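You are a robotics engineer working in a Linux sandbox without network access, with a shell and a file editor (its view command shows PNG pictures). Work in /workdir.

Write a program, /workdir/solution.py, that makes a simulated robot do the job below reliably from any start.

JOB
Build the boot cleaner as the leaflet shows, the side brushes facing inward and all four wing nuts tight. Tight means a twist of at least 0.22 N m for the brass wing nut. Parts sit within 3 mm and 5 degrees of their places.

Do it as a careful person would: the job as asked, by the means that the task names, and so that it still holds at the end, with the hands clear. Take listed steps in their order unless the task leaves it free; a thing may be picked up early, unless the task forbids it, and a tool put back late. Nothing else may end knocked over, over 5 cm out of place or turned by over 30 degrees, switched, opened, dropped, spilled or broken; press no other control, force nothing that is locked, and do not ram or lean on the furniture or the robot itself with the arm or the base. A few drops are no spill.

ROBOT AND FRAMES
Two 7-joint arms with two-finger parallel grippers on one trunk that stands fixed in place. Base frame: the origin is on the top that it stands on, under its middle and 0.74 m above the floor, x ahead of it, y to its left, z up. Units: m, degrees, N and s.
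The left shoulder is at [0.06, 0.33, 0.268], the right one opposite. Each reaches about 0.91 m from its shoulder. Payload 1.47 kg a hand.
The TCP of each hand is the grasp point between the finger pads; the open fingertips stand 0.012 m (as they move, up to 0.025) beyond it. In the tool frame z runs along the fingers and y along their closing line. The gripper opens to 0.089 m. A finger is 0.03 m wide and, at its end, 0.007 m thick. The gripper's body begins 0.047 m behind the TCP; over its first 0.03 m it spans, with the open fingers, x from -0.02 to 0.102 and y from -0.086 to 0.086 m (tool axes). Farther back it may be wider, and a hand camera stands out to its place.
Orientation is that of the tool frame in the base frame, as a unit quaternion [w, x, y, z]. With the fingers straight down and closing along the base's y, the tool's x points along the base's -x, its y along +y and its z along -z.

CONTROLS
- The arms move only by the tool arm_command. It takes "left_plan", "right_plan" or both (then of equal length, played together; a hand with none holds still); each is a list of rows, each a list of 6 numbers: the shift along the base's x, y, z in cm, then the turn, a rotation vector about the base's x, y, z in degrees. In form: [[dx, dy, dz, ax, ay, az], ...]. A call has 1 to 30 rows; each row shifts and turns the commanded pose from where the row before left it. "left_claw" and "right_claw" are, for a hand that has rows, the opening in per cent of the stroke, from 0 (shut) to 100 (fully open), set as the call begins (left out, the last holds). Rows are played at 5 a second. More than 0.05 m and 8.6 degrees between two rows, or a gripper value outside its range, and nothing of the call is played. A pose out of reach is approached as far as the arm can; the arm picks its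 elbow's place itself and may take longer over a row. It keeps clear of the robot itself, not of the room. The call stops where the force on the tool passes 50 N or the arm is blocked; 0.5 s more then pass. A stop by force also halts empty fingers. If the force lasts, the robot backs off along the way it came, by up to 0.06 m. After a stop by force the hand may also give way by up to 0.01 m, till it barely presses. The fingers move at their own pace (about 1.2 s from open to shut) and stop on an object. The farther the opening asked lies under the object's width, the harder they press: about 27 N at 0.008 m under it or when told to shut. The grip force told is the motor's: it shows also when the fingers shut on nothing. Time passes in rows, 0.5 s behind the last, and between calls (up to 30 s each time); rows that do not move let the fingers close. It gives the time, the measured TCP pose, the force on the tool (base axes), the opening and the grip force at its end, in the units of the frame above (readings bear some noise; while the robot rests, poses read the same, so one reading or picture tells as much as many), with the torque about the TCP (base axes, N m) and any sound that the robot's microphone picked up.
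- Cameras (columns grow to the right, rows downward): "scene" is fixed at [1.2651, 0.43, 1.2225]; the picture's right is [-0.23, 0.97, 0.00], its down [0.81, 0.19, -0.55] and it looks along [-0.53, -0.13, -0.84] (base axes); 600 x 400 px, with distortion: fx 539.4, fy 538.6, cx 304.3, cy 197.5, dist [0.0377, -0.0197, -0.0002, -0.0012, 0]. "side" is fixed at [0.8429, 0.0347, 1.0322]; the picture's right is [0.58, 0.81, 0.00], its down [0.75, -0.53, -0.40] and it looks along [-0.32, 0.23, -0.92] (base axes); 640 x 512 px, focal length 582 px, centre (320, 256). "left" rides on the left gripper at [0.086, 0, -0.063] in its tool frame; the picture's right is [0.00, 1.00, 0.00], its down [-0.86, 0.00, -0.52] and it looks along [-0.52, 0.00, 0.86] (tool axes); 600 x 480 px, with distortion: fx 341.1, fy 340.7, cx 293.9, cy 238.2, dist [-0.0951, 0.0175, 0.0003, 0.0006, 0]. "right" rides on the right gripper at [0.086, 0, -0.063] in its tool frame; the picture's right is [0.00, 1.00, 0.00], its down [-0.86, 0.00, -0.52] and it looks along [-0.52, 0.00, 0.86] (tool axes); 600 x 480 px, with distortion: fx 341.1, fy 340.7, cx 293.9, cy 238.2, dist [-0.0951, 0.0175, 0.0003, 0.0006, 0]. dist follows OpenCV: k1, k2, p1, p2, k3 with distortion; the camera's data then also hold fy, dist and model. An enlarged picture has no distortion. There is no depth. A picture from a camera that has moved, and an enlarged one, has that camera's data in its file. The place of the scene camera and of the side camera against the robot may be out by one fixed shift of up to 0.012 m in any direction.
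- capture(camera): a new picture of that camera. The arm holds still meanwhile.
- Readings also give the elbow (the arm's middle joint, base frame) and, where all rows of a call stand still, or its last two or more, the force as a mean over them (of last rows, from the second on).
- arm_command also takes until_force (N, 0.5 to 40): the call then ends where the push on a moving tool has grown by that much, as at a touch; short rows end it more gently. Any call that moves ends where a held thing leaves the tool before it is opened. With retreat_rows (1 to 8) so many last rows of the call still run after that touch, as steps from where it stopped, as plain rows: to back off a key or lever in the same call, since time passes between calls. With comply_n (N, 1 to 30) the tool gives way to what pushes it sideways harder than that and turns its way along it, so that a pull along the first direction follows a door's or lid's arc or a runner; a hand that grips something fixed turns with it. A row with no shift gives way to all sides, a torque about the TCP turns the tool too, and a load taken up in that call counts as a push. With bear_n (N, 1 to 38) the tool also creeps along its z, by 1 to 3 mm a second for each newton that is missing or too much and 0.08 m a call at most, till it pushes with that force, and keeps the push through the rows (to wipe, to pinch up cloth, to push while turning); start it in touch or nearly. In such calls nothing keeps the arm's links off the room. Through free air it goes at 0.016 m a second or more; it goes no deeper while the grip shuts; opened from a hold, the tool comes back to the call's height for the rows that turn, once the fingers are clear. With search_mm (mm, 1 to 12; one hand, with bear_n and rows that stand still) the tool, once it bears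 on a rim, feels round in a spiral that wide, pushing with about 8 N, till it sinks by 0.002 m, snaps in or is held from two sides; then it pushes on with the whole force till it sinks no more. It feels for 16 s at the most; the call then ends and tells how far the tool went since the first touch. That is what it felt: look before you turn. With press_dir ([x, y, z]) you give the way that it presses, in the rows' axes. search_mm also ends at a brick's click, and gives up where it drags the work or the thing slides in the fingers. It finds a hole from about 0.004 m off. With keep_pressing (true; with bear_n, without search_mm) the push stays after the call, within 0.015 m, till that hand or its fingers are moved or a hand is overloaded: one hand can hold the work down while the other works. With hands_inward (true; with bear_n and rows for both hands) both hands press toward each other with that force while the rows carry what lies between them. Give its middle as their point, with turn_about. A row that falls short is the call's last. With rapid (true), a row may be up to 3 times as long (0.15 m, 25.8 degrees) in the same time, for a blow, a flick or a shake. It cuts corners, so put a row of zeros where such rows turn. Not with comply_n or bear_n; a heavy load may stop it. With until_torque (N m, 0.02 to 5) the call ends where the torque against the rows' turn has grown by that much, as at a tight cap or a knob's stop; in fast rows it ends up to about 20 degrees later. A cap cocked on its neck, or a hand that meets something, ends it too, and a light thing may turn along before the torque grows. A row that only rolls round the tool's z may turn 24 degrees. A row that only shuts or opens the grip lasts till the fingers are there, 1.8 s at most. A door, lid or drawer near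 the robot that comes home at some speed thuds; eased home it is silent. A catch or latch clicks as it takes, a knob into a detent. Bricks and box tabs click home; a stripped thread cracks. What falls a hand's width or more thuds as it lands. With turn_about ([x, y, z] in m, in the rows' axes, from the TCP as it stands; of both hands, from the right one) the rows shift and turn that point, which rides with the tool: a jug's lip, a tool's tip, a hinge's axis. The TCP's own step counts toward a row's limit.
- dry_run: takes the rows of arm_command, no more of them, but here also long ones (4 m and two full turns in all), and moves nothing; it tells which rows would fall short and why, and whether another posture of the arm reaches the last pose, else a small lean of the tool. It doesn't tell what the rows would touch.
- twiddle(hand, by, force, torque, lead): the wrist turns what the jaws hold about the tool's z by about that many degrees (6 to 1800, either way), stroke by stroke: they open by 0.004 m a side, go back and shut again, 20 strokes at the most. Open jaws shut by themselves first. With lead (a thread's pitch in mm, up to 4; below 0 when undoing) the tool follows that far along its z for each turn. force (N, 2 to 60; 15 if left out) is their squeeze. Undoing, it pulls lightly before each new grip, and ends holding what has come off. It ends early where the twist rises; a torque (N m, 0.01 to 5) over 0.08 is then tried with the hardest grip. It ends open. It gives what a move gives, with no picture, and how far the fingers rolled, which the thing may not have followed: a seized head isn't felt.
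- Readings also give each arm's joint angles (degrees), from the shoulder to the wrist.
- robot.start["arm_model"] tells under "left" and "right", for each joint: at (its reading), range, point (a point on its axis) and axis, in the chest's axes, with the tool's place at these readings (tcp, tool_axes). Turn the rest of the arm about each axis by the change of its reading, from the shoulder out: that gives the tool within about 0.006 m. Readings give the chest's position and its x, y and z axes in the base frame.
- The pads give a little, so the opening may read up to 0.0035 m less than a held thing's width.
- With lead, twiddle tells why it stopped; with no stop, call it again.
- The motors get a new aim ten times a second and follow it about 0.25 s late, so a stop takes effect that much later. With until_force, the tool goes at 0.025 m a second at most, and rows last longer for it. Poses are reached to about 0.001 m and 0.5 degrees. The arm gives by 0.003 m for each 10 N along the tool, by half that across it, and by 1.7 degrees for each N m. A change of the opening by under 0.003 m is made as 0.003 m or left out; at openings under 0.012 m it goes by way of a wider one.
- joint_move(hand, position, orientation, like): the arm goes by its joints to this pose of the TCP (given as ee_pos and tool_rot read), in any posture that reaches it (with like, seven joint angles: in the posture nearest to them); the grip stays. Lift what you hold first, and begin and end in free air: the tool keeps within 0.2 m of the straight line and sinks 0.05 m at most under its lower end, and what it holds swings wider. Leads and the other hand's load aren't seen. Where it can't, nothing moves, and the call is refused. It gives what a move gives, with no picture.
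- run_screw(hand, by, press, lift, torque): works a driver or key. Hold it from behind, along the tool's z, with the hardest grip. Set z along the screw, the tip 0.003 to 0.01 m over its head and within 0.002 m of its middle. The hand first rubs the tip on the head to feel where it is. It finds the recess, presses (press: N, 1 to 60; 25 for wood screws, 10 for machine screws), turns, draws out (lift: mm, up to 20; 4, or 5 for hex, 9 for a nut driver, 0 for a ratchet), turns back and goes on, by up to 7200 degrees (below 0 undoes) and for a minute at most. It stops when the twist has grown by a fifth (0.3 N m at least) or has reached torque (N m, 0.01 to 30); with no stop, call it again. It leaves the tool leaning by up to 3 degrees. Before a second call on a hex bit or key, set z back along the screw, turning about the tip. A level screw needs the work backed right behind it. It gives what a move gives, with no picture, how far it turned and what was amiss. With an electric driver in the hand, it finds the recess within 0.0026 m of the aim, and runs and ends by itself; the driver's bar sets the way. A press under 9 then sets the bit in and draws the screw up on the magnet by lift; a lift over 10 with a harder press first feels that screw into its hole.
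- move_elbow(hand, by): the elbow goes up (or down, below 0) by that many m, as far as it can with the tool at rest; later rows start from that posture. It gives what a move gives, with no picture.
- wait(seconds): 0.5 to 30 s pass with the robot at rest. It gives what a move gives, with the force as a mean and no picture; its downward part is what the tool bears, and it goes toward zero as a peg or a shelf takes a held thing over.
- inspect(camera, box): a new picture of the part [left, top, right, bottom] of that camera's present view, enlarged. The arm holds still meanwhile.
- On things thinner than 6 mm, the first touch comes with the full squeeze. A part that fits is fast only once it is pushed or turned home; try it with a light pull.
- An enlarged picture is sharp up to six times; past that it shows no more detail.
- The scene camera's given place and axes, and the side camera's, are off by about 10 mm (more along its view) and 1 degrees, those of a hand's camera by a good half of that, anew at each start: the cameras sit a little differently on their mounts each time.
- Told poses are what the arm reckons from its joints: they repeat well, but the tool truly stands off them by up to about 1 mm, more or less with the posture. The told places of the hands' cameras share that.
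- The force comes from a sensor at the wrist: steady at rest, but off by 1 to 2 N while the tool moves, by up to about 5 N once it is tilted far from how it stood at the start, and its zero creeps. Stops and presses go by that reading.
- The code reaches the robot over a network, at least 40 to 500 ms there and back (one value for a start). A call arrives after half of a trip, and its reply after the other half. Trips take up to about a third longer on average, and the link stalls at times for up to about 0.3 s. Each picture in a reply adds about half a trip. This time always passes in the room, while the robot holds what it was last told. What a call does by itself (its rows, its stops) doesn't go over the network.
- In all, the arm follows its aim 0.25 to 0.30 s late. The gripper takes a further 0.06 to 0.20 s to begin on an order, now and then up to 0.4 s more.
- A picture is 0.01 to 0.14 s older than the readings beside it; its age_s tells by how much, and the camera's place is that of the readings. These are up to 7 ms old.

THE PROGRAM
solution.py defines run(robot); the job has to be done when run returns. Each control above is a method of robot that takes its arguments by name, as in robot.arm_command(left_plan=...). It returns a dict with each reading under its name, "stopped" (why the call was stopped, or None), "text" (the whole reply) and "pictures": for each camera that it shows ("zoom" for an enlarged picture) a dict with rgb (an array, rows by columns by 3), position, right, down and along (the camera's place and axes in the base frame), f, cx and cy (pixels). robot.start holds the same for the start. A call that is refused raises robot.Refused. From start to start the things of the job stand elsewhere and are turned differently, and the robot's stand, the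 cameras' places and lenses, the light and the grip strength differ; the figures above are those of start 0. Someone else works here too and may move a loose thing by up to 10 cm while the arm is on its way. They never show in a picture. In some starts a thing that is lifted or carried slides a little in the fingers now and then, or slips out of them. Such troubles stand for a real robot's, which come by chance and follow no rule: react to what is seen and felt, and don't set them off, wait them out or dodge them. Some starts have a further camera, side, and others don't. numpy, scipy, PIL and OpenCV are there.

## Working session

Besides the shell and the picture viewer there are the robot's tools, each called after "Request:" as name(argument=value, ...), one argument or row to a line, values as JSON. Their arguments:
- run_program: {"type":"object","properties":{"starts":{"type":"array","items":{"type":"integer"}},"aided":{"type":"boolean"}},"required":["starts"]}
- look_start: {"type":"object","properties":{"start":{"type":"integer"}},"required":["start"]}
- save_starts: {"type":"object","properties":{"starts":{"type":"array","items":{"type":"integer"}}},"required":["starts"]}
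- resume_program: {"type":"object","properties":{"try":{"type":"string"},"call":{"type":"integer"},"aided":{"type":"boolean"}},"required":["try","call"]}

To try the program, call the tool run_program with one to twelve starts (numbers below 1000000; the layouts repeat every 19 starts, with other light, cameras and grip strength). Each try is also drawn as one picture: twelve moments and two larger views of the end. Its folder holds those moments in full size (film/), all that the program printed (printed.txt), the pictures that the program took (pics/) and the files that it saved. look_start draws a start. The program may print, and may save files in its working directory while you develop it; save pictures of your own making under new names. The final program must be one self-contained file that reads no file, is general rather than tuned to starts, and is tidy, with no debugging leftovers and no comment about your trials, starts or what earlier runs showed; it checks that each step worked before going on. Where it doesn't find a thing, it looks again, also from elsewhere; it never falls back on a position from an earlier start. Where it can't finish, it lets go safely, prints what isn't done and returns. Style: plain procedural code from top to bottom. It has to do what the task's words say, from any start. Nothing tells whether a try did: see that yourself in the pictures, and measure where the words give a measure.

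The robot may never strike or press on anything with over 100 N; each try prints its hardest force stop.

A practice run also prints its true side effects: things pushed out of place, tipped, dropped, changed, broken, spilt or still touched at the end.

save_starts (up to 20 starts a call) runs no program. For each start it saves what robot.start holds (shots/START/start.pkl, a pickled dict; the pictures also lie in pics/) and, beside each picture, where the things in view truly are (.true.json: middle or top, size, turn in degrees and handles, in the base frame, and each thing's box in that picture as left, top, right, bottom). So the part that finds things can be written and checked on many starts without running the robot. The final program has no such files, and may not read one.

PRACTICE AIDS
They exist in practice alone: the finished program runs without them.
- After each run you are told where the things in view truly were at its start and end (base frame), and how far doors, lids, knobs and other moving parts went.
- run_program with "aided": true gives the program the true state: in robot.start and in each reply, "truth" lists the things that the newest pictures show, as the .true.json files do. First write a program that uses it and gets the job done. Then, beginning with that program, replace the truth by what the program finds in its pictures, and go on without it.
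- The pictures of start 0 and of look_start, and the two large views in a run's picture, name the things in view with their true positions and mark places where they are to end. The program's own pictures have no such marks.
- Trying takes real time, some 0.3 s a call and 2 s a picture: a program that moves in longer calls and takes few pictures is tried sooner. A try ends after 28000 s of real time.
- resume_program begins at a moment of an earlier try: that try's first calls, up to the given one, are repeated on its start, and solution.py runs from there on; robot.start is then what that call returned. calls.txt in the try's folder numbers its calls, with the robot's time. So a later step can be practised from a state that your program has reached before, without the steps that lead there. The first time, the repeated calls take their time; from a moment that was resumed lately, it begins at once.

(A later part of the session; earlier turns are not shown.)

```bash
cd /workdir && cat src/a_geom.py src/b_model.py src/c_cam.py src/d_move.py
```

```text
"""Builds the boot cleaner with the left arm, guided by its hand camera."""
import functools
import itertools

import cv2
import numpy as np
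from scipy.optimize import minimize
from scipy.spatial import ConvexHull
from scipy.spatial.transform import Rotation

X, Y, UP = np.eye(3)
S = {}  # what the program knows: the robot, its last readings, the plate, the parts


# ---------------------------------------------------------------- poses (4 x 4 matrices)

def spin(vector):
    """Rotation matrix of a rotation vector in degrees."""
    return cv2.Rodrigues(np.radians(np.array(vector, float)))[0]


def spin_of(matrix):
    return np.degrees(Rotation.from_matrix(matrix[:3, :3]).as_rotvec())


def frame(place=(0, 0, 0), turn=np.eye(3)):
    pose = np.eye(4)
    pose[:3, :3], pose[:3, 3] = turn, place
    return pose


def flat(place, yaw=0.0):
    return frame(place, spin(UP * yaw))


def inverse(pose):
    return frame(-pose[:3, 3] @ pose[:3, :3], pose[:3, :3].T)


def apply(pose, points):
    return np.asarray(points) @ pose[:3, :3].T + pose[:3, 3]


def raised(pose, height):
    return frame(UP * height) @ pose


def at_height(pose, z):
    return raised(pose, z - pose[2, 3])


def nudged(pose, change):
    """The pose shifted (mm) and turned (degrees) along its own axes."""
    return pose @ frame(np.array(change[:3]) / 1000, spin(change[3:]))


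def wrap(angle):
    return (angle + 180) % 360 - 180


def heading(vector):
    return np.degrees(np.arctan2(vector[1], vector[0]))


def toward(yaw):
    return spin(UP * yaw)[:, 0]


def lean_of(pose):
    return np.degrees(np.arccos(np.clip(pose[2, 2], -1, 1)))


def fingers_down(yaw, tilt=0.0):
    """Tool orientation with the camera's side toward yaw; tilt lifts that side."""
    return spin(UP * yaw) @ np.diag([1.0, -1.0, -1.0]) @ spin(Y * tilt)


def swing_and_yaw(pose):
    axis = np.cross(-UP, pose[:3, 2])
    size = np.linalg.norm(axis)
    swing = axis / max(size, 1e-9) * np.degrees(np.arctan2(size, -pose[2, 2]))
    return swing, heading(spin(-swing) @ pose[:3, 0])


# ---------------------------------------------------------------- shapes (mm in, m out)

RING = np.array([toward(yaw) for yaw in range(0, 360, 15)])
BALL = np.vstack([RING * np.cos(angle) - UP * np.sin(angle) for angle in np.radians(range(0, 90, 20))])
CUBE = np.array(list(itertools.product((-1, 1), repeat=3)))
SPHERE = np.array([toward(137.508 * n) * np.sqrt(1 - z * z) + UP * z for n, z in enumerate(np.linspace(-1, 1, 700))])
COLOURS = ["wood", "brown", "black", "green", "brass", "steel"]


def solid(corners, colour):
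    """A convex piece with points along its edges: place, direction, two face normals, crease."""
    corners = np.array(corners, float) / 1000
    hull, edges = ConvexHull(corners), []
    for i, k in itertools.product(range(len(hull.simplices)), range(3)):
        j = hull.neighbors[i, k]
        one, other = hull.equations[[i, j], :3]
        if j > i and one @ other < 0.9999:
            a, b = corners[np.delete(hull.simplices[i], k)]
            length = np.linalg.norm(b - a)
            count = int(length / 0.003) + 1
            edges += [[*(a + (b - a) * (n + 0.5) / count), *((b - a) / length), *one, *other, one @ other < 0.7]
                      for n in range(count)]
    low, high = corners.min(0), corners.max(0)
    return {"corners": corners, "colour": colour, "edges": np.array(edges),
            "planes": np.unique(hull.equations.round(6), axis=0), "box": np.r_[high + low, high - low] / 2}


def block(xs, ys, zs, colour=None):
    return solid(list(itertools.product(xs, ys, zs)), colour)


def peg(x, y, profile, colour):
    return solid(np.vstack([RING * radius + [x, y, z] for radius, z in profile]), colour)


def skin_of(piece, area):
    """Points spread over a piece's faces, one to each area: place, normal, colour."""
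    hull = ConvexHull(piece["corners"])
    a, b, c = piece["corners"][hull.simplices].transpose(1, 0, 2)
    ends = np.cumsum(np.linalg.norm(np.cross(b - a, c - a), axis=1) / 2 / area)
    numbers = np.arange(0.5, ends[-1])
    faces = np.searchsorted(ends, numbers)
    s, t = np.outer([0.7549, 0.5698], numbers)[..., None] % 1
    s, t = np.where(s + t > 1, [1 - s, 1 - t], [s, t])
    return np.c_[a[faces] + s * (b - a)[faces] + t * (c - a)[faces], hull.equations[faces, :3],
                 np.full(len(faces), COLOURS.index(piece["colour"]))]


def shape(solids, mark="steel", holes=(), bore=5, rests=()):
    """A kind of part: its pieces, the colour it is known by, its holes and its other ways of lying."""
    edges = [piece["edges"] for piece in solids if piece["colour"] not in ("brown", "black")]
    area = sum(ConvexHull(piece["corners"]).area for piece in solids) / 500
    skin = np.vstack([skin_of(piece, area) for piece in solids])
    for x in holes:
        skin = skin[np.hypot(1000 * skin[:, 0] - x, 1000 * skin[:, 1]) > bore]
        edges += [np.c_[(RING * bore + [x, 0, z]) / 1000, np.cross(UP, RING), np.tile([0, 0, side] * 2 + [1], (24, 1))]
                  for z, side in ((0, -1), (1000 * solids[0]["corners"][:, 2].max(), 1))]
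    corners = np.vstack([piece["corners"] for piece in solids])
    return {"solids": solids, "mark": mark, "edges": np.vstack(edges), "skin": skin, "area": area, "corners": corners,
            "middle": (corners.min(0) + corners.max(0)) / 2, "rests": [(0, 0, 0), *rests]}


STROKE = 0.0888
BOARD_Z, PLATE_Z, STUD_Z = 0.009, 0.017, 0.129
PLATE_HALF = np.array([0.1358, 0.08])
BOARD = (-0.421, 0.421, -0.1955, 0.127)
STUDS = [(u, v) for u in (-118, 118) for v in (-50, 50)]
WING = [(8, 2.7), (17.8, 6.4), (20.2, 18), (19.4, 20.4), (16, 21.3), (13, 21), (8, 11.2)]

# Each part's frame lies at the middle of its underside, z up; its usual grip closes along y.
KINDS = {
    "sole brush": shape([block((-75, 75), (-15, 15), (0, 18), "wood"), block((-55, 55), (-13, 13), (18, 42), "brown")],
                        "brown", (-64, 64), 4, [(90, 0, 0), (180, 0, 0)]),
    "sleeve": shape([peg(0, 0, [(11, 0), (11, 50)], "steel")], "steel", (0,), 5, [(0, 90, 0)]),
    "side brush": shape([block((-75, 75), (-12, 12), (0, 40), "wood"), block((-68, 68), (12, 40), (5, 35), "black")],
                        "black", (-50, 50), 5, [(90, 0, 0), (-90, 0, 0)]),
    "top rail": shape([block((-75, 75), (-12, 12), (0, 9), "green")], "green", (-50, 50), 5, [(90, 0, 0)]),
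    "wing nut": shape([peg(0, 0, [(8.3, 0), (8.3, 11.2)], "brass")]
                      + [solid([[x, side * y, z] for x in (-2, 2) for y, z in WING], "brass") for side in (-1, 1)],
                      "brass", rests=[(0, 90, 0), (0, 123, 0)]),
    "plate": shape([block((-135.8, 135.8), (-80, 80), (-8, 0), "steel")]
                   + [peg(u, v, [(3.9, 0), (3.9, 111.2), (3, 112.2)], "steel") for u, v in STUDS]),
}

# Of the plate's edges only the studs and the stretches of its top rim between the jig's corners show well.
U, V, Z = np.abs(KINDS["plate"]["edges"][:, :3].T)
KINDS["plate"]["edges"] = KINDS["plate"]["edges"][(Z > 0.009) | ((Z < 1e-5) & ((U < 0.1) | (V < 0.042)))]

# What stands fixed round the plate, in its frame: the board, the jig, the pins, the rails' risers and a rag.
FURNITURE = ([block(1000 * np.array(BOARD[:2]), 1000 * np.array(BOARD[2:]), (-17, -8)),
              block((-145, 145), (-89, 89), (-8, 0)), block((450, 620), (-160, 130), (-17, 30))]
             + [block((u - 3, u + 3), (v - 3, v + 3), (0, 12)) for u in (-75, -25, 25, 75) for v in (-64, 64)]
             + [block((367 * side, 404 * side), (v - 5, v + 5), (-8, -1)) for side in (-1, 1) for v in (-30, 60)])

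LABEL = block((-417, -296), (-191, -173), (-8.1, -8), "steel")  # the white one on the board's corner

# point: where the pads take a part (mm); depth: how far below that the fingertips go; shifts: how far beside it
# they may go; turns: its symmetries; leans: at which it falls upright when let go, and past 80 onto its side;
# drop: how far it may slide home by itself; lead: how far it goes down its pins or studs; askew: by how much
# the closing pads may have to swivel it.
HANDLING = {
    "sole brush": {"point": (0, 0, 12), "depth": 7, "shifts": (0, 15, -15, 30, -30, 45, -45), "turns": (0, 180),
                   "leans": (0, 28, 34, 130, 140), "drop": 0.005, "lead": 0.012, "askew": 0},
    "sleeve": {"point": (0, 0, 25), "depth": 13, "shifts": (0, 6, -6, 12, -12), "turns": range(0, 360, 15),
               "leans": (0, 6, 12), "drop": 0.031, "lead": 0.112, "askew": 90},
    "side brush": {"point": (0, 14, 20), "depth": 12, "shifts": (0, 15, -15, 30, -30, 45, -45), "turns": (0,),
                   "leans": (0, 25, 33), "drop": 0.005, "lead": 0.062, "askew": 0},
    "top rail": {"point": (0, 0, 6), "depth": 5.5, "shifts": (0, 12, -12, 24, -24, 36, -36, 66, -66), "turns": (0, 180),
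                 "leans": (0, 40, 50), "drop": 0.005, "lead": 0.022, "askew": 45},
    "wing nut": {"point": (0, 0, 18), "depth": 9, "shifts": (0, 4, -4, 7, -7, 10, -10), "turns": (0,),
                 "leans": (0, 11, 22, 88), "drop": 0, "lead": 0.013, "askew": 90},
}
SMALL = ("sleeve", "wing nut")
REVERSIBLE = ("sleeve", "side brush", "top rail")

# The leaflet's steps: each part's seats on the plate as u, v, height (mm) and yaw.
STEPS = {
    "sole brush": [(u, 0, 0, 90) for u in (-25, 25, -75, 75)],
    "sleeve": [(u, v, 0, 0) for u, v in STUDS],
    "side brush": [(-118, 0, 50, -90), (118, 0, 50, 90)],
    "top rail": [(-118, 0, 90, 90), (118, 0, 90, 90)],
    "wing nut": [(u, v, 99, 0) for u, v in STUDS],
}


def tip_length(width):
    """How far the fingertips stand beyond the TCP at an opening."""
    return np.sqrt(0.055 ** 2 - (0.035465 - (STROKE - width) / 2) ** 2) - 0.030039


def hand_boxes(width):
    """Boxes (middle, half size) round the fingers, the gripper's body and its camera."""
    y, tip, knuckles = 500 * width, 1000 * tip_length(width), 88 - 360 * (STROKE - width)
    spans = [((-15, 15), sorted((side * y, side * (y + thick))), (tip - back, tip - front))
             for side in (-1, 1) for thick, back, front in ((7, 16, 0), (13, 37, 16), (26, 52, 37), (42, 100, 52))]
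    spans += [((-15, 15), (-knuckles, knuckles), (-80, -44)), ((-22, 22), (-50, 50), (-90, -58)),
              ((-40, 40), (-52, 52), (-200, -85)), ((-55, -20), (-22, 22), (-135, -82)),
              ((30, 95), (-12, 12), (-130, -75)), ((62, 110), (-24, 24), (-88, -40))]
    spans = np.array(spans) / 1000
    return np.c_[spans.mean(2), np.diff(spans)[..., 0] / 2]


# ---------------------------------------------------------------- cameras

def prepared(picture):
    """A picture without distortion, with the camera's pose and smoothed logarithmic tones."""
    lens = np.array([[picture["f"], 0, picture["cx"]], [0, picture.get("fy", picture["f"]), picture["cy"]], [0, 0, 1]])
    grid = cv2.initUndistortRectifyMap(lens, np.array(picture.get("dist", np.zeros(5)), float), None, lens,
                                       picture["rgb"].shape[1::-1], cv2.CV_32FC2)[0]
    rgb = sample(picture["rgb"].astype(np.float32), grid)
    tones = np.log(cv2.GaussianBlur(rgb, (0, 0), 0.7) + 15)
    left, _, right = np.linalg.svd(np.column_stack([picture[k] for k in ("right", "down", "along")]))
    told = frame(picture["position"], left @ right)
    return {"lens": lens, "told": told, "pose": nudged(told, S["mount"]), "tool": tool(), "opening": opening(),
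            "tones": tones, "warmth": tones @ np.float32([2, 1, -2])}


def project(picture, points, camera=None):
    local = apply(inverse(picture["pose"] if camera is None else camera), points)
    flattened = np.clip(local[..., :2] / np.maximum(local[..., 2:], 0.005), -20, 20)
    return flattened @ picture["lens"][:2, :2] + picture["lens"][:2, 2]


def on_plane(picture, pixels, z):
    """Where the rays through pixels meet a level plane."""
    rays = np.insert(np.array(pixels, float), 2, 1, axis=-1) @ (picture["pose"][:3, :3] @ np.linalg.inv(picture["lens"])).T
    eye = picture["pose"][:3, 3]
    return eye + rays * ((z - eye[2]) / np.minimum(rays[..., 2:], -0.05))


def in_view(picture, pixels, margin=4):
    return np.all((pixels > margin) & (pixels < np.array(picture["warmth"].shape[::-1]) - margin), axis=-1)


def sample(image, pixels):
    pixels = np.asarray(pixels, np.float32)
    grid = pixels.reshape(1, -1, 2) if pixels.ndim == 2 else pixels
    values = cv2.remap(image, grid, None, cv2.INTER_LINEAR, borderMode=cv2.BORDER_REPLICATE)
    return values[0] if pixels.ndim == 2 else values


def spot_plate(picture):
    """Rough pose of the base plate: a dark, bluish rectangle of the right size on bright wood."""
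    warmth = picture["warmth"]
    best, found = 0.3, None
    for level in np.arange(warmth.min(), warmth.max(), 0.06):
        mask = cv2.morphologyEx((warmth < level).astype(np.uint8), cv2.MORPH_OPEN, np.ones((5, 5)))
        for contour in cv2.findContours(mask, cv2.RETR_LIST, cv2.CHAIN_APPROX_SIMPLE)[0]:
            if cv2.contourArea(contour) < 1200:
                continue
            rim = on_plane(picture, contour[:, 0], PLATE_Z)[:, :2].astype(np.float32)
            middle, size, yaw = cv2.minAreaRect(rim)
            misfit = np.abs(np.sort(size)[::-1] / (2 * PLATE_HALF[:2]) - 1).sum()
            misfit += 1 - cv2.contourArea(rim) / max(size[0] * size[1], 1e-6)
            pose = flat([*middle, PLATE_Z], yaw + 90 * (size[1] > size[0]))
            around = apply(pose, [[u, v, 0] for u in (-0.06, 0, 0.06) for v in (-0.1, 0.1)])
            if misfit < best and np.median(sample(warmth, project(picture, around))) > level + 0.2:
                best, found = misfit, pose if pose[0, 0] > 0 else pose @ flat((0, 0, 0), 180)
    return found


# ---------------------------------------------------------------- moving the arm

def call(control, **arguments):
    try:
        reply = getattr(S["robot"], control)(**arguments)
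    except S["robot"].Refused:
        return {"stopped": "refused"}
    if "left_ee_pos" in reply:
        S["reply"] = reply
    return reply


def tool(hand="left"):
    w, x, y, z = S["reply"][hand + "_tool_rot"]
    return frame(S["reply"][hand + "_ee_pos"], Rotation.from_quat([x, y, z, w]).as_matrix())


def opening():
    return S["reply"]["left_opening"]


def claw(width):
    return float(np.clip(100 * width / STROKE, 0, 100))


def azimuth(pose):
    return heading(pose[:3, 3] - S["shoulder"])


def between(start, goal, fractions, wrist=0.0):
    """Poses on the way; the yaw goes the way round that the last joint allows."""
    swing0, yaw0 = swing_and_yaw(start)
    swing1, yaw1 = swing_and_yaw(goal)
    yaw0 = azimuth(start) + wrist + wrap(yaw0 - azimuth(start) - wrist)
    yaw1 = yaw0 + wrap(yaw1 - yaw0)
    if abs(yaw1 - yaw0) > 15:
        yaw1 = azimuth(goal) + wrap(yaw1 - azimuth(goal))
    return [frame(start[:3, 3] + t * (goal[:3, 3] - start[:3, 3]),
                  spin(swing0 + t * (swing1 - swing0)) @ fingers_down(yaw0 + t * (yaw1 - yaw0)))
            for t in fractions]


def rows_through(poses):
    return [np.r_[100 * (b[:3, 3] - a[:3, 3]), spin_of(b @ inverse(a))].tolist()
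            for a, b in zip(poses, poses[1:])]


def glide(goal, width=None, gently=False, **options):
    """Moves the tool straight to a pose; tells whether it got there."""
    start, wrist = tool(), S["reply"]["left_joint angles"][6]
    probe = np.array(rows_through(between(start, goal, np.linspace(0, 1, 13), wrist)))
    count = max(np.linalg.norm(probe[:, :3], axis=1).max() / 4.5, np.linalg.norm(probe[:, 3:], axis=1).max() / 8.2) * 12
    steps = np.ones(int(count) + 1)
    if gently:
        steps = np.r_[0.15, 0.3, 0.5, 0.75, steps, 0.5]
    rows = rows_through(between(start, goal, np.r_[0, np.cumsum(steps)] / steps.sum(), wrist))
    if width is not None:
        options["left_claw"] = claw(width)
    for first in range(0, len(rows), 30):
        if call("arm_command", left_plan=rows[first:first + 30], **options)["stopped"]:
            return False
    return np.linalg.norm((tool() - goal)[:3, 3]) < 0.02


def grip(width):
    call("arm_command", left_plan=[[0.0] * 6], left_claw=claw(width))


def come_to_rest():
    call("arm_command", left_plan=[[0.0] * 6])


def raise_elbow():
    """Keeps the elbow up, and bends it again if the arm has stretched out straight."""
    _, _, swivel, bend, *_ = S["reply"]["left_joint angles"]
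    if bend < 20:
        yaw = azimuth(tool())
        x, y, z, w = Rotation.from_matrix(fingers_down(yaw)).as_quat().tolist()
        call("joint_move", hand="left", position=[*(S["shoulder"] + 0.5 * toward(yaw))[:2].tolist(), 0.32],
             orientation=[w, x, y, z], like=[float(-yaw), 0, 0, 100, 0, 80, 0])
    elif abs(swivel) > 15:
        call("move_elbow", hand="left", by=0.2)


def park_right_arm():
    shift = (np.array([0.35, -0.28, 0.36]) - tool("right")[:3, 3]) * 100
    count = int(np.linalg.norm(shift) / 4.5) + 1
    call("arm_command", right_plan=[[*(shift / count).tolist(), 0.0, 0.0, 0.0]] * count)
```

```bash
cd /workdir && cat src/e_see.py; sed -n 1,200p src/f_find.py
```

```text
# ---------------------------------------------------------------- fitting shapes to edges in pictures

def unhidden(points, eye, blockers):
    """Which points the eye sees past convex blockers, each given as (pose, planes)."""
    seen = np.ones(len(points), bool)
    for pose, planes in blockers:
        back = inverse(pose)
        at_eye = planes[:, :3] @ apply(back, eye) + planes[:, 3] + 0.0003
        at_point = apply(back, points) @ planes[:, :3].T + planes[:, 3] + 0.0003
        crossing = at_eye / np.where(at_eye == at_point, 1e-12, at_eye - at_point)
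        enters = np.where(at_point < at_eye, crossing, 0).max(1)
        leaves = np.where(at_point >= at_eye, crossing, 1).min(1)
        seen &= np.maximum(enters, 0) >= np.minimum(leaves, 1)
    return seen


def box_planes(box):
    return np.c_[np.vstack([np.eye(3), -np.eye(3)]), np.r_[-box[:3] - box[3:], box[:3] - box[3:]]]


def blockers_of(things):
    return [(pose, piece["planes"]) for kind, pose in things for piece in KINDS[kind]["solids"]]


def fingers_in(picture):
    return [(picture["tool"], box_planes(box)) for box in hand_boxes(picture["opening"])[:8]]


def outlining(edges, eye):
    """Which edge points lie on a crease that faces the eye, or on the outline."""
    sight = eye - edges[:, :3]
    one, other = (sight * edges[:, 6:9]).sum(1) > 0, (sight * edges[:, 9:12]).sum(1) > 0
    return np.where(edges[:, 12] > 0, one | other, one ^ other)


def visible_edges(picture, kind, pose, others=()):
    """The hard edges of a part that the picture shows, in the part's frame."""
    edges, eye = KINDS[kind]["edges"], picture["pose"][:3, 3]
    edges = edges[outlining(edges, apply(inverse(pose), eye))]
    edges = edges[in_view(picture, project(picture, apply(pose, edges[:, :3])))]
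    return edges[unhidden(apply(pose, edges[:, :3]), eye, blockers_of([(kind, pose), *others]) + fingers_in(picture))]


def edge_pixels(picture, edges, pose):
    """Pixels of edge points, their normals in the picture, and the pixels per mm there."""
    points = apply(pose, edges[:, :3])
    pixels = project(picture, points)
    along = project(picture, apply(pose, edges[:, :3] + 1e-4 * edges[:, 3:6])) - pixels
    normals = along[:, ::-1] * [1, -1] / (np.linalg.norm(along, axis=1)[:, None] + 1e-9)
    return pixels, normals, picture["lens"][0, 0] / 1000 / np.linalg.norm(points - picture["pose"][:3, 3], axis=1)


def strongest_steps(image, pixels, normals, reach, rising=False):
    """Along each normal, the offset of the strongest step in the image, and its strength."""
    offsets = np.arange(-reach - 1.5, reach + 1.6, 0.5)
    line = pixels[:, None] + normals[:, None] * offsets[:, None]
    across = (normals[:, ::-1] * [1, -1])[:, None]
    profile = sum(sample(image, line + k * across) for k in (-1.5, 0, 1.5)) / 3
    steps = profile[:, 4:] - profile[:, :-4]
    steps = steps if rising else np.linalg.norm(steps, axis=2)
    offsets = offsets[2:-2]
    peak = (steps * np.exp(-0.5 * (offsets / reach) ** 2))[:, 1:-1].argmax(1) + 1
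    before, top, after = (steps[np.arange(len(pixels)), peak + k] for k in (-1, 0, 1))
    shift = 0.25 * (before - after) / np.minimum(before - 2 * top + after, -1e-6)
    return offsets[peak] + np.clip(shift, -0.5, 0.5), top * (top >= np.maximum(before, after))


def fit_edges(pictures, kind, pose, axes, give, reaches, others=(), mount_give=np.zeros(6)):
    """Moves a part till its edges lie on those in the pictures.

    give tells how freely it may shift (mm) and turn (degrees) along the given axes, mount_give how
    freely the camera's mount may. Returns the pose and the share of its edges that were found.
    """
    pivot = frame(apply(pose, KINDS[kind]["solids"][0]["box"][:3]), axes[:3, :3])
    give, first_mount = np.r_[give, mount_give], S["mount"]
    free, change, share = np.flatnonzero(give), np.zeros(12), 0.0

    def placed(values):
        return nudged(pivot, values[:6]) @ inverse(pivot) @ pose

    def misfit(values):
        return np.concatenate([
            ((project(p, apply(placed(values), points), nudged(p["told"], first_mount + values[6:])) - found)
             * normals).sum(1) / scale for p, points, found, normals, scale, _ in matches])

    for reach in reaches:
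        matches, now = [], placed(change)
        for picture in pictures:
            picture["pose"] = nudged(picture["told"], first_mount + change[6:])
            edges = visible_edges(picture, kind, now, others)
            outline = kind == "plate" and reach > 3
            if outline:
                edges = edges[edges[:, 2] < 0.001]
            if len(edges) < 8:
                continue
            pixels, normals, scale = edge_pixels(picture, edges, now)
            normals *= np.sign(((pixels - project(picture, now[:3, 3])) * normals).sum(1) + 1e-9)[:, None]
            offsets, strength = strongest_steps(picture["warmth" if outline else "tones"], pixels, normals,
                                                max(1.5, reach * np.median(scale)), outline)
            matches.append((picture, edges[:, :3], pixels + normals * offsets[:, None], normals, scale, strength))
        if not matches:
            return pose, 0.0
        clear = np.clip(np.concatenate([match[5] for match in matches]) / 0.08 - 0.3, 0, 1)
        for _ in range(3):
            errors = misfit(change)
            slopes = np.column_stack([(misfit(change + 0.02 * np.eye(12)[k]) - errors) / 0.02 for k in free])
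            weights = clear / (1 + (errors / max(0.2, reach / 3)) ** 2) * 150 * len(matches) / len(errors)
            change[free] -= np.linalg.solve(slopes.T * weights @ slopes + np.diag(give[free] ** -2.0),
                                            slopes.T * weights @ errors + change[free] / give[free] ** 2)
        share = np.mean(clear * (np.abs(misfit(change)) < np.maximum(0.5, 0.7 / np.concatenate([m[4] for m in matches]))))
    S["mount"] = first_mount + change[6:]
    for picture in pictures:
        picture["pose"] = nudged(picture["told"], S["mount"])
    return placed(change), share


# ---------------------------------------------------------------- judging poses by colours and lines

WEIGHTS = np.float32([0.6, 1, 1, 1, 1, 1])  # how much each of the COLOURS counts
LINE_WIDTH = 0.004  # a matching line counts like a matching strip of colour this wide


def above(values, level, softness):
    return np.clip((values - level) / (2 * softness) + 0.5, 0, 1)


def blurred(image, width):
    return cv2.GaussianBlur(image, (0, 0), width)


def morphed(image, how, size):
    return cv2.morphologyEx(image, how, np.ones((int(size) | 1,) * 2))


def fill(image, pixels, value):
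    cv2.fillConvexPoly(image, cv2.convexHull((pixels * 16).astype(np.int32)), value, shift=4)


def paint(picture, image, corners, value):
    """Paints the pixels that a convex piece covers."""
    if apply(inverse(picture["pose"]), corners)[:, 2].max() > 0.01:
        fill(image, project(picture, corners), value)


def wood_tone(picture):
    """The tone of the board beside the plate: all colours are judged against it."""
    spots = [[u, v, -0.008] for u in np.arange(-0.3, 0.3, 0.005) for v in np.arange(-0.19, -0.09, 0.005)]
    tones = sample(picture["tones"], project(picture, apply(S["plate"], spots)))
    usual = np.median(tones, 0)
    tones = tones[np.abs(tones - usual).max(1) < 0.35]
    unclipped = tones[tones[:, 0] <= max(np.log(263), np.percentile(tones[:, 0], 3))]
    return usual[1] + np.median(unclipped - unclipped[:, 1:2], 0)


def colour_evidence(tones, mm):
    """For each pixel and colour, from 1 (surely that) to -1 (surely not); glare leaves it open."""
    light, blue = tones[..., 1], tones[..., 2]
    red, yellow = blurred(tones[..., 0] - light, 0.8), blurred(light - blue, 0.8)
    gold, glint = yellow - 1.2 * red, morphed(blue, cv2.MORPH_TOPHAT, 30 * mm)
    rough = blurred(morphed(light, cv2.MORPH_CLOSE, 11) - morphed(light, cv2.MORPH_OPEN, 11), 2)
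    bristly = above(rough, 0.12, 0.05) * above(-morphed(blurred(light, 1), cv2.MORPH_OPEN, 5), 0.7, 0.15)
    brown = bristly * (1 + above(red, 0.05, 0.03)) / 2
    black = bristly * (1 + above(-red, -0.05, 0.03) * above(-yellow, 0.03, 0.04)) / 2
    brass = above(gold, 0.16, 0.06) * above(red, -0.15, 0.05) * above(yellow, 0.12, 0.05)
    shine = above(morphed(light, cv2.MORPH_TOPHAT, 9 * mm), 0.25, 0.1) * morphed(brass, cv2.MORPH_CLOSE, 8 * mm)
    glare = above(blue, 0.15, 0.08) * above(morphed(light, cv2.MORPH_TOPHAT, 18 * mm), 0.25, 0.08)
    glare *= morphed(morphed(brass, cv2.MORPH_OPEN, 2 * mm), cv2.MORPH_DILATE, 26 * mm)
    brass = np.max([brass, shine, 0.9 * glare], 0)
    steel = above(-yellow, 0.08, 0.04) * above(light, -0.5, 0.15) * above(glint, 0.2, 0.1)
    steel *= np.maximum(above(-gold, -0.02, 0.03), above(light, 0.05, 0.1))
    pale = above(blue, -0.05, 0.1) * above(-yellow, 0.05, 0.05)
    wood = above(yellow, -0.12, 0.06) * above(red, -0.12, 0.05) * (1 - bristly) * (1 - brass)
    wood = np.maximum(wood * (0.75 + 0.25 * above(yellow, 0.06, 0.07)), 0.6 * pale * above(light, 0.1, 0.1))
    green = np.maximum(above(yellow - red, 0.22, 0.07) * above(-red, 0.17, 0.05), 0.4 * pale)
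    return 2 * np.dstack([wood, brown, black, green, brass, steel]) - 1


def line_evidence(tones):
    """For each pixel, how clearly a line passes and which way, as a vector at twice its angle."""
    dx, dy = (cv2.Sobel(tones, -1, *order, scale=1 / 8) for order in ((1, 0), (0, 1)))
    power = blurred((dx * dx + dy * dy).sum(2), 3) + 0.018 ** 2
    lines = blurred(np.dstack([(dy * dy - dx * dx).sum(2), -2 * (dx * dy).sum(2)]), 0.8) / power[..., None]
    lines /= np.maximum(np.linalg.norm(lines, axis=2, keepdims=True), 1.5)
    return 0.6 * lines + 0.8 * blurred(lines, 4)


def add_evidence(picture, distance=None):
    """Adds the evidence for colours and lines, for things at about that distance."""
    mm = picture["lens"][0, 0] / (distance or max(picture["pose"][2, 3] - 0.04, 0.1)) / 1000
    clear = np.pad(np.ones(np.array(picture["warmth"].shape) - 4, np.float32), 2)
    for box in hand_boxes(picture["opening"])[:8]:
        paint(picture, clear, apply(picture["tool"], box[:3] + box[3:] * CUBE), 0)
    picture["clear"] = morphed(clear, cv2.MORPH_ERODE, 3)
    picture["colours"] = colour_evidence(picture["tones"] - S["wood"], mm) * picture["clear"][..., None]
    picture["lines"] = line_evidence(picture["tones"]) * picture["clear"][..., None]
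    picture["board"] = ground_at(on_plane(picture, np.indices(clear.shape)[::-1].transpose(1, 2, 0), BOARD_Z)) == BOARD_Z
    return picture


def without(picture, things):
    """A copy of the picture in which what the board and these things explain is no evidence for anything else."""
    pieces = [(pose, piece) for kind, pose in things for piece in KINDS[kind]["solids"][kind == "plate":]]
    pieces = [(apply(pose, piece["corners"]), COLOURS.index(piece["colour"])) for pose, piece in pieces + [(S["plate"], LABEL)]]
    expected = np.where(picture["board"], 8, 9).astype(np.uint8)
    covered = np.zeros((len(COLOURS), *expected.shape), np.uint8)
    for corners, number in sorted(pieces, key=lambda piece: piece[0][:, 2].max()):
        paint(picture, expected, corners, number)
        paint(picture, covered[number], corners, 1)
    explained = (expected == 8) * np.clip(picture["colours"][..., 0], 0, 0.5)
    for number, own in enumerate(covered):
        explained = np.maximum(explained, morphed(own, cv2.MORPH_DILATE, 5) * picture["colours"][..., number])
    seams = blurred(np.float32(morphed(expected, cv2.MORPH_GRADIENT, 5) > 0), 1)
    return dict(picture, colours=np.maximum(picture["colours"] - explained[..., None], -1),
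                lines=picture["lines"] * (1 - 0.8 * seams[..., None]))


@functools.lru_cache(None)
def aspects(kind):
    """A part's thinned edges and, for each direction in SPHERE, how much of each skin point and edge point shows."""
    model, blockers, shown, drawn = KINDS[kind], blockers_of([(kind, np.eye(4))]), [], []
    skin, edges = model["skin"], model["edges"][::1 + (len(model["edges"]) > 300)]
    lengths = np.where(edges[:, 12] > 0, 0.0022, 0.003) * len(model["edges"]) / len(edges)
    for direction in SPHERE:
        eye = model["middle"] + 0.2 * direction
        shown.append(model["area"] * np.maximum(skin[:, 3:6] @ direction, 0) * unhidden(skin[:, :3], eye, blockers))
        drawn.append(LINE_WIDTH * lengths * np.linalg.norm(np.cross(edges[:, 3:6], direction), axis=1)
                     * outlining(edges, eye) * unhidden(edges[:, :3], eye, blockers))
    return edges, np.float32(shown), np.float32(drawn)


def matches(picture, kind, poses):
    """For each pose, in pixels: the evidence for its colours and for its lines, and how much of each is in view."""
    model, (edges, shown, drawn) = KINDS[kind], aspects(kind)
    skin, local = model["skin"], inverse(picture["pose"]) @ poses
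    sight = -np.einsum("nji,nj->ni", local[:, :3, :3], local[:, :3, 3]) - model["middle"]
    aspect = (sight @ SPHERE.T).argmax(1)
    scale = (picture["lens"][0, 0] / np.maximum(local[:, 2, :3] @ model["middle"] + local[:, 2, 3], 0.04)) ** 2
    points = np.insert(np.vstack([skin[:, :3], edges[:, :3], edges[:, :3] + 0.001 * edges[:, 3:6]]), 3, 1, axis=1)
    rays = np.float32(picture["lens"] @ local[:, :3]) @ np.float32(points.T)
    pixels = (rays[:, :2] / np.maximum(rays[:, 2:], 0.005)).transpose(0, 2, 1)
    spots, starts, ends = np.split(pixels, [len(skin), len(skin) + len(edges)], axis=1)
    areas = shown[aspect] * WEIGHTS[skin[:, 6].astype(int)]
    if kind == "sleeve":
        areas *= above(poses[:, 2, :3] @ skin[:, 3:6].T, 0.6, 0.2)
    colours = 0
    for number in np.unique(skin[:, 6]).astype(int):
        own = skin[:, 6] == number
        colours += (sample(picture["colours"][..., number], spots[:, own]) * areas[:, own]).sum(1)
    dx, dy = (ends - starts).transpose(2, 0, 1)
    found = sample(picture["lines"], starts)
    found = (found[..., 0] * (dx * dx - dy * dy) + 2 * found[..., 1] * dx * dy) / (dx * dx + dy * dy + 1e-9)
    return scale * np.array([colours, (found * drawn[aspect]).sum(1), (sample(picture["clear"], spots) * areas).sum(1),
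                             (sample(picture["clear"], starts) * drawn[aspect]).sum(1)])


def merit(pictures, kind, poses, place):
    """How much of the pictures each pose explains, in square millimetres at the distance of a place."""
    return sum(np.array([1, 2, 0, -0.5]) @ matches(picture, kind, poses) / len(pictures)
               * (1000 * apply(inverse(picture["pose"]), place)[2] / picture["lens"][0, 0]) ** 2 for picture in pictures)


def clarities(picture, kind, poses):
    """For each pose, from -1 to 1: how surely the picture shows the part's colours, and how surely its lines."""
    sums = np.hstack([matches(picture, kind, poses[n:n + 3000]) for n in range(0, len(poses), 3000)])
    return sums[:2] / (sums[2:] + 30)


def clarity(picture, kind, pose):
    return clarities(picture, kind, pose[None])[:, 0]


def middle_of(kind, pose):
    return apply(pose, KINDS[kind]["middle"])


def climb(pictures, kind, pose, spread, axes=np.eye(4), rounds=10, crowd=120):
    """Searches round a pose, by about spread (mm, degrees) along the given axes, for the one of most merit."""
    pivot, free = frame(middle_of(kind, pose), axes[:3, :3]), np.flatnonzero(spread)
    chance, mean, scatter = np.random.default_rng(0), np.zeros(len(free)), np.eye(len(free))
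    floor = ground_at(apply(pose, KINDS[kind]["corners"])).min() - 0.002
    for _ in range(rounds):
        tries = np.vstack([mean, chance.multivariate_normal(mean, scatter, crowd)])
        changes, moves = np.zeros((len(tries), 6)), np.tile(np.eye(4), (len(tries), 1, 1))
        changes[:, free] = tries * np.array(spread)[free]
        moves[:, :3, :3] = Rotation.from_rotvec(changes[:, 3:], degrees=True).as_matrix()
        moves[:, :3, 3] = changes[:, :3] / 1000
        poses = pivot @ moves @ inverse(pivot) @ pose
        sunk = floor - (poses[:, 2, :3] @ KINDS[kind]["corners"].T).min(1) - poses[:, 2, 3]
        merits = merit(pictures, kind, poses, pivot[:3, 3]) - 1e5 * np.maximum(sunk, 0)
        elite = tries[np.argsort(-merits)[:crowd // 8]]
        scatter = 0.25 * scatter + 0.75 * (elite - mean).T @ (elite - mean) / len(elite)
        mean = elite.mean(0)
    return poses[merits.argmax()]


# ---------------------------------------------------------------- finding the parts

def ground_at(points):
    """Height of the bench, the board or the plate under points."""
    u, v, _ = np.moveaxis(apply(inverse(S["plate"]), points), -1, 0)
    board = BOARD_Z * ((BOARD[0] < u) & (u < BOARD[1]) & (BOARD[2] < v) & (v < BOARD[3]))
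    return np.where((np.abs(u) < PLATE_HALF[0]) & (np.abs(v) < PLATE_HALF[1]), PLATE_Z, board)


def on_bench(points):
    u, v, _ = apply(inverse(S["plate"]), points).T
    return (np.abs(u) < 0.55) & (-0.245 < v) & (v < np.where(np.abs(u) < 0.27, 0.14, 0.25))


def laid(kind, turn, place, ground):
    """The pose of a part so turned, with its middle over a place and its lowest point on the ground."""
    pose = frame((0, 0, 0), turn)
    return frame([*(place - middle_of(kind, pose))[:2], ground - apply(pose, KINDS[kind]["corners"])[:, 2].min()], turn)
```

```bash
cd /workdir && sed -n 201,401p src/f_find.py
```

```text
def known(but=None):
    """Kind and pose of everything whose place is known."""
    return [("plate", S["plate"])] + [(part["kind"], part["pose"]) for part in S["fitted"] + S["loose"] if part is not but]


def resting_poses(picture, kind, rests, pixels):
    """For each way of resting, poses at all yaws that put the part at these pixels."""
    groups = []
    for rest in rests:
        standing = kind == "sleeve" and not any(rest)
        shapes = np.array([laid(kind, spin(UP * yaw) @ spin(rest), np.zeros(3), 0) for yaw in range(0, 1 if standing else 360, 12)])
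        height = middle_of(kind, shapes[0])[2] * (2 if standing else 1)
        ground = ground_at(on_plane(picture, pixels, height + BOARD_Z))[:, None]
        poses = np.repeat(shapes[None], len(pixels), 0)
        poses[..., :3, 3] += (on_plane(picture, pixels, height + ground) - UP * height)[:, None]
        groups.append(poses.reshape(-1, 4, 4))
    return groups


def propped(picture, kind, pose):
    """The pose moved along the line of sight till the part rests on what is known to lie under it."""
    sight = picture["pose"][:3, 3] - middle_of(kind, pose)
    return frame(sight / sight[2] * -clearance(apply(pose, KINDS[kind]["skin"][:, :3]), S["props"])) @ pose


def score(pictures, kind, poses):
    return sum(np.array([1, 2]) @ clarities(picture, kind, np.array(poses)) for picture in pictures) / len(pictures)


def best_resting(pictures, kind, poses):
    """Some resting poses fitted to the pictures, the best first; upright ones have the benefit of the doubt."""
    size, place = 40 * np.ptp(KINDS[kind]["corners"], axis=0).max(), middle_of(kind, poses[0])
    poses = [climb(pictures, kind, pose, [size, size, 0, 0, 0, 6], rounds=7, crowd=64) for pose in poses]
    poses += [climb(pictures, kind, other, [2, 2, 0, 0, 0, 2], rounds=4, crowd=64)
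              for pose in poses for other in [propped(pictures[0], kind, pose)] if 0.003 < abs(other - pose)[2, 3] < 0.06]
    favour = [1 + (0.1 if size > 5 else 0.02) * (lean_of(pose) < 45) for pose in poses]
    return [poses[number] for number in np.argsort(-merit(pictures, kind, np.array(poses), place) * favour)]


def best_tipped(pictures, kind, poses):
    """The best fit near any of these poses, at any height and lean."""
    poses = [climb(pictures, kind, raised(pose, 0.003), [3, 3, 6, 10, 10, 5], rounds=14) for pose in poses]
    return poses[merit(pictures, kind, np.array(poses), middle_of(kind, poses[0])).argmax()]


def convincing(kind, colours, lines):
    return colours > (0.3 if kind == "wing nut" else 0.15) and lines > (0.12 if kind == "wing nut" else 0.31)


def count_near(places, place):
    return sum(np.linalg.norm(other - place) < 0.02 for other in places)


def promise(picture, kind, poses):
    """The score of rough poses, in which lines count only where the colours speak for the part, too."""
    colours, lines = clarities(picture, kind, poses)
    return colours + 2 * lines * (colours > 0.03)


def parts_in(picture, kind, everywhere):
    """Poses of the parts of a kind in the picture that aren't known yet: where their colour shows, or everywhere."""
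    picture, found = without(picture, known()), []
    mm = picture["lens"][0, 0] / picture["pose"][2, 3] / 1000
    step = round(mm * (3 if kind in SMALL else 6))
    marks = morphed(picture["colours"][..., COLOURS.index(KINDS[kind]["mark"])], cv2.MORPH_CLOSE, 16 * mm)
    marks = blurred(marks, step / 2)[::step, ::step]
    pixels = np.argwhere(marks > (0.1 if not everywhere else -0.5 if kind in SMALL else -2))[:, ::-1] * step
    pixels = pixels[on_bench(on_plane(picture, pixels, 0.02))]
    pixels = pixels[::len(pixels) // (2000 if everywhere else 400) + 1]
    if not len(pixels):
        return []
    groups = resting_poses(picture, kind, KINDS[kind]["rests"][:1 if kind == "sleeve" and not everywhere else None], pixels)
    hopes = [promise(picture, kind, poses) for poses in groups]
    spots = [project(picture, poses[:, :3, :3] @ KINDS[kind]["middle"] + poses[:, :3, 3]) for poses in groups]
    for _ in range(8):
        first = np.argmax([hope.max() for hope in hopes])
        if hopes[first].max() < 0.3:
            break
        near = [np.linalg.norm(others - spots[first][hopes[first].argmax()], axis=1) < 20 * mm for others in spots]
        fits = best_resting([picture], kind, [poses[close][hope[close].argmax()]
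                                              for poses, hope, close in zip(groups, hopes, near) if close.any()])
        if everywhere:
            fits.insert(1, best_tipped([picture], kind, fits[:2]))
        pose = fits[int(everywhere and np.diff(score([picture], kind, fits[:2]))[0] > 0.2)]
        skin = project(picture, apply(pose, KINDS[kind]["skin"][:, :3]))
        whole = in_view(picture, skin).mean() > 0.85 and sample(picture["clear"], skin).mean() > 0.6
        colours, lines = clarity(picture, kind, pose)
        if convincing(kind, colours, lines):
            others = [middle_of(kind, part["pose"]) for part in S["fitted"] + S["loose"] + found if part["kind"] == kind]
            if whole and on_bench(pose[:3, 3]) and count_near(S["doubts"] + 2 * others, middle_of(kind, pose)) < 2:
                found.append({"kind": kind, "pose": pose, "clarity": colours + lines})
            picture = without(picture, [(kind, pose)])
        for poses, hope, close in zip(groups, hopes, near):
            hope[close] = -1
            again = np.argsort(-hope)[:min(1500, (hope > 0).sum())]
            hope[:] = -1
            if len(again):
                hope[again] = promise(picture, kind, poses[again])
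    return found


def in_sight(picture, part):
    """Whether nothing keeps the picture from showing a part where it is thought to be."""
    points = apply(part["pose"], KINDS[part["kind"]]["edges"][::4, :3])
    blockers = blockers_of(known(part)) + fingers_in(picture)
    return (in_view(picture, project(picture, points), 8).all()
            and unhidden(points + UP * 0.002, picture["pose"][:3, 3], blockers).mean() > 0.7)


def loose(kind):
    return [part for part in S["loose"] if part["kind"] == kind]


def missing(kind):
    return len(loose(kind)) < len(open_seats(kind))


def forget(part):
    S["loose"] = [other for other in S["loose"] if other is not part]
    map_heights()


def vacate(part):
    S["fitted"] = [other for other in S["fitted"] if other is not part]


def doubt(part):
    """Forgets a part that turned out not to be where it seemed; a place doubted twice is passed over."""
    S["doubts"].append(middle_of(part["kind"], part["pose"]))
    forget(part)


def take_stock(picture, wanted=None):
    """Brings the lists of parts up to date: what lies under the camera is found afresh, a wanted kind in any pose."""
    S["loose"] = [part for part in S["loose"] if not in_sight(picture, part) or (
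        np.linalg.norm((part["pose"] - picture["pose"])[:2, 3]) > 0.1 and clarity(picture, part["kind"], part["pose"]).min() > 0.1)]
    if wanted and missing(wanted):
        for seat in open_seats(wanted):
            check_seat(picture, wanted, seat)
    for kind in ("side brush", "sole brush", "top rail", "wing nut", "sleeve"):
        map_heights()
        S["loose"] += parts_in(picture, kind, False) if open_seats(kind) else []
    map_heights()
    if wanted and missing(wanted):
        S["loose"] += sorted(parts_in(picture, wanted, True), key=lambda part: part["clarity"])[-1:]
        map_heights()


def located(pictures, part):
    """A part's exact pose from several close views, or None if they don't all show it."""
    kind, middle = part["kind"], middle_of(part["kind"], part["pose"])
    map_heights(part)
    pictures, seeds = [without(picture, known(part)) for picture in pictures], []
    grounds = {float(ground_at(middle)), round(apply(part["pose"], KINDS[kind]["corners"])[:, 2].min(), 3)}
    for rest, ground in itertools.product(KINDS[kind]["rests"], grounds):
        poses = np.array([laid(kind, spin(UP * yaw) @ spin(rest), middle, ground) for yaw in range(0, 360, 6)])
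        seeds.append(poses[merit(pictures, kind, poses, middle).argmax()])
    fits = best_resting(pictures, kind, seeds)
    fits = [fits[0], best_tipped(pictures, kind, fits[:2] + [part["pose"]])]
    if kind != "wing nut":
        fits = [fit_edges(pictures, kind, pose, np.eye(4), give, [2.5, 1.5, 1, 0.7], known(part))[0]
                for pose, give in zip(fits, ([3, 3, 0.5, 0, 0, 3], [3, 3, 3, 4, 4, 3]))]
    pose = fits[int(np.diff(score(pictures, kind, fits))[0] > 0.15)]
    S["dbg"] = (fits, score(pictures, kind, fits), [clarity(picture, kind, pose) for picture in pictures])
    map_heights()
    shown = [clarity(picture, kind, pose) + 0.08 for picture in pictures]
    return pose if all(convincing(kind, colours + 2 * max(lines - 0.55, 0), lines) for colours, lines in shown) else None


def in_hand(picture, held):
    """The pose of a held part in the tool's frame: as it was, unless the picture shows it slid down or tipped."""
    kind, hand = held["kind"], picture["tool"]
    pictures, pose = [without(picture, [])], hand @ held["pose"]
    pads = hand @ frame(UP * (tip_length(held["width"]) - 0.008))
    tipped = [nudged(pads, [0, 0, 0, 0, pitch, 0]) @ inverse(pads) @ pose for pitch in range(-40, 41, 2)]
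    slides = np.array([raised(other, -drop) for other in tipped for drop in np.arange(0, 0.036, 0.001)])
    unlikely = np.add.outer(np.abs(np.arange(-40, 41, 2)) / 100, np.arange(36) / 200).ravel()
    slid = slides[(score(pictures, kind, slides) - unlikely).argmax()]
    fits = [climb(pictures, kind, start, [0.4, 0.4, 0.4, 0, 0.4, 0], hand, rounds=4) for start in (pose, slid)]
    S["dbg"] = (fits[1], score(pictures, kind, fits))
    if np.diff(score(pictures, kind, fits))[0] < 0.25:
        return held["pose"]
    slid = inverse(hand) @ fits[1]
    return frame(Y * (held["pose"] - slid)[1, 3]) @ slid


def check_seat(picture, kind, seat, felt=False):
    """Counts a seat as filled if the picture shows a part all the way down in it, or doesn't belie what was felt."""
    pictures, nut = [without(picture, known())], kind == "wing nut"
    poses = np.array([seat_pose(seat) @ flat((0, 0, 0), yaw) for yaw in range(0, 180 if nut else 1, 10)])
    pose = poses[score(pictures, kind, poses).argmax()]
    seen = climb(pictures, kind, pose, [0.3, 0.3, 0.3, 0, 0, 3 * nut], rounds=4)
    stuck = [nudged(pose, [0, 0, lift, 0, tip * min(lift, 8), 0])
             for lift in np.arange(6, 1000 * HANDLING[kind]["lead"] + 1, 1.5) for tip in (0, -0.8, 0.8)]
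    scores = score(pictures, kind, [seen, *stuck])
    (colours, lines), ahead = clarity(pictures[0], kind, seen), scores[0] - scores[1:].max()
    S["dbg2"] = (np.array([colours, lines]), ahead)
    if colours > -0.3 and ahead > -0.3 if felt else colours > 0.12 and lines > 0.3 and ahead > 0:
        S["fitted"].append({"kind": kind, "seat": seat, "pose": flat(pose[:3, 3], heading(seen[:3, 0])) if nut else pose})
        map_heights()
```

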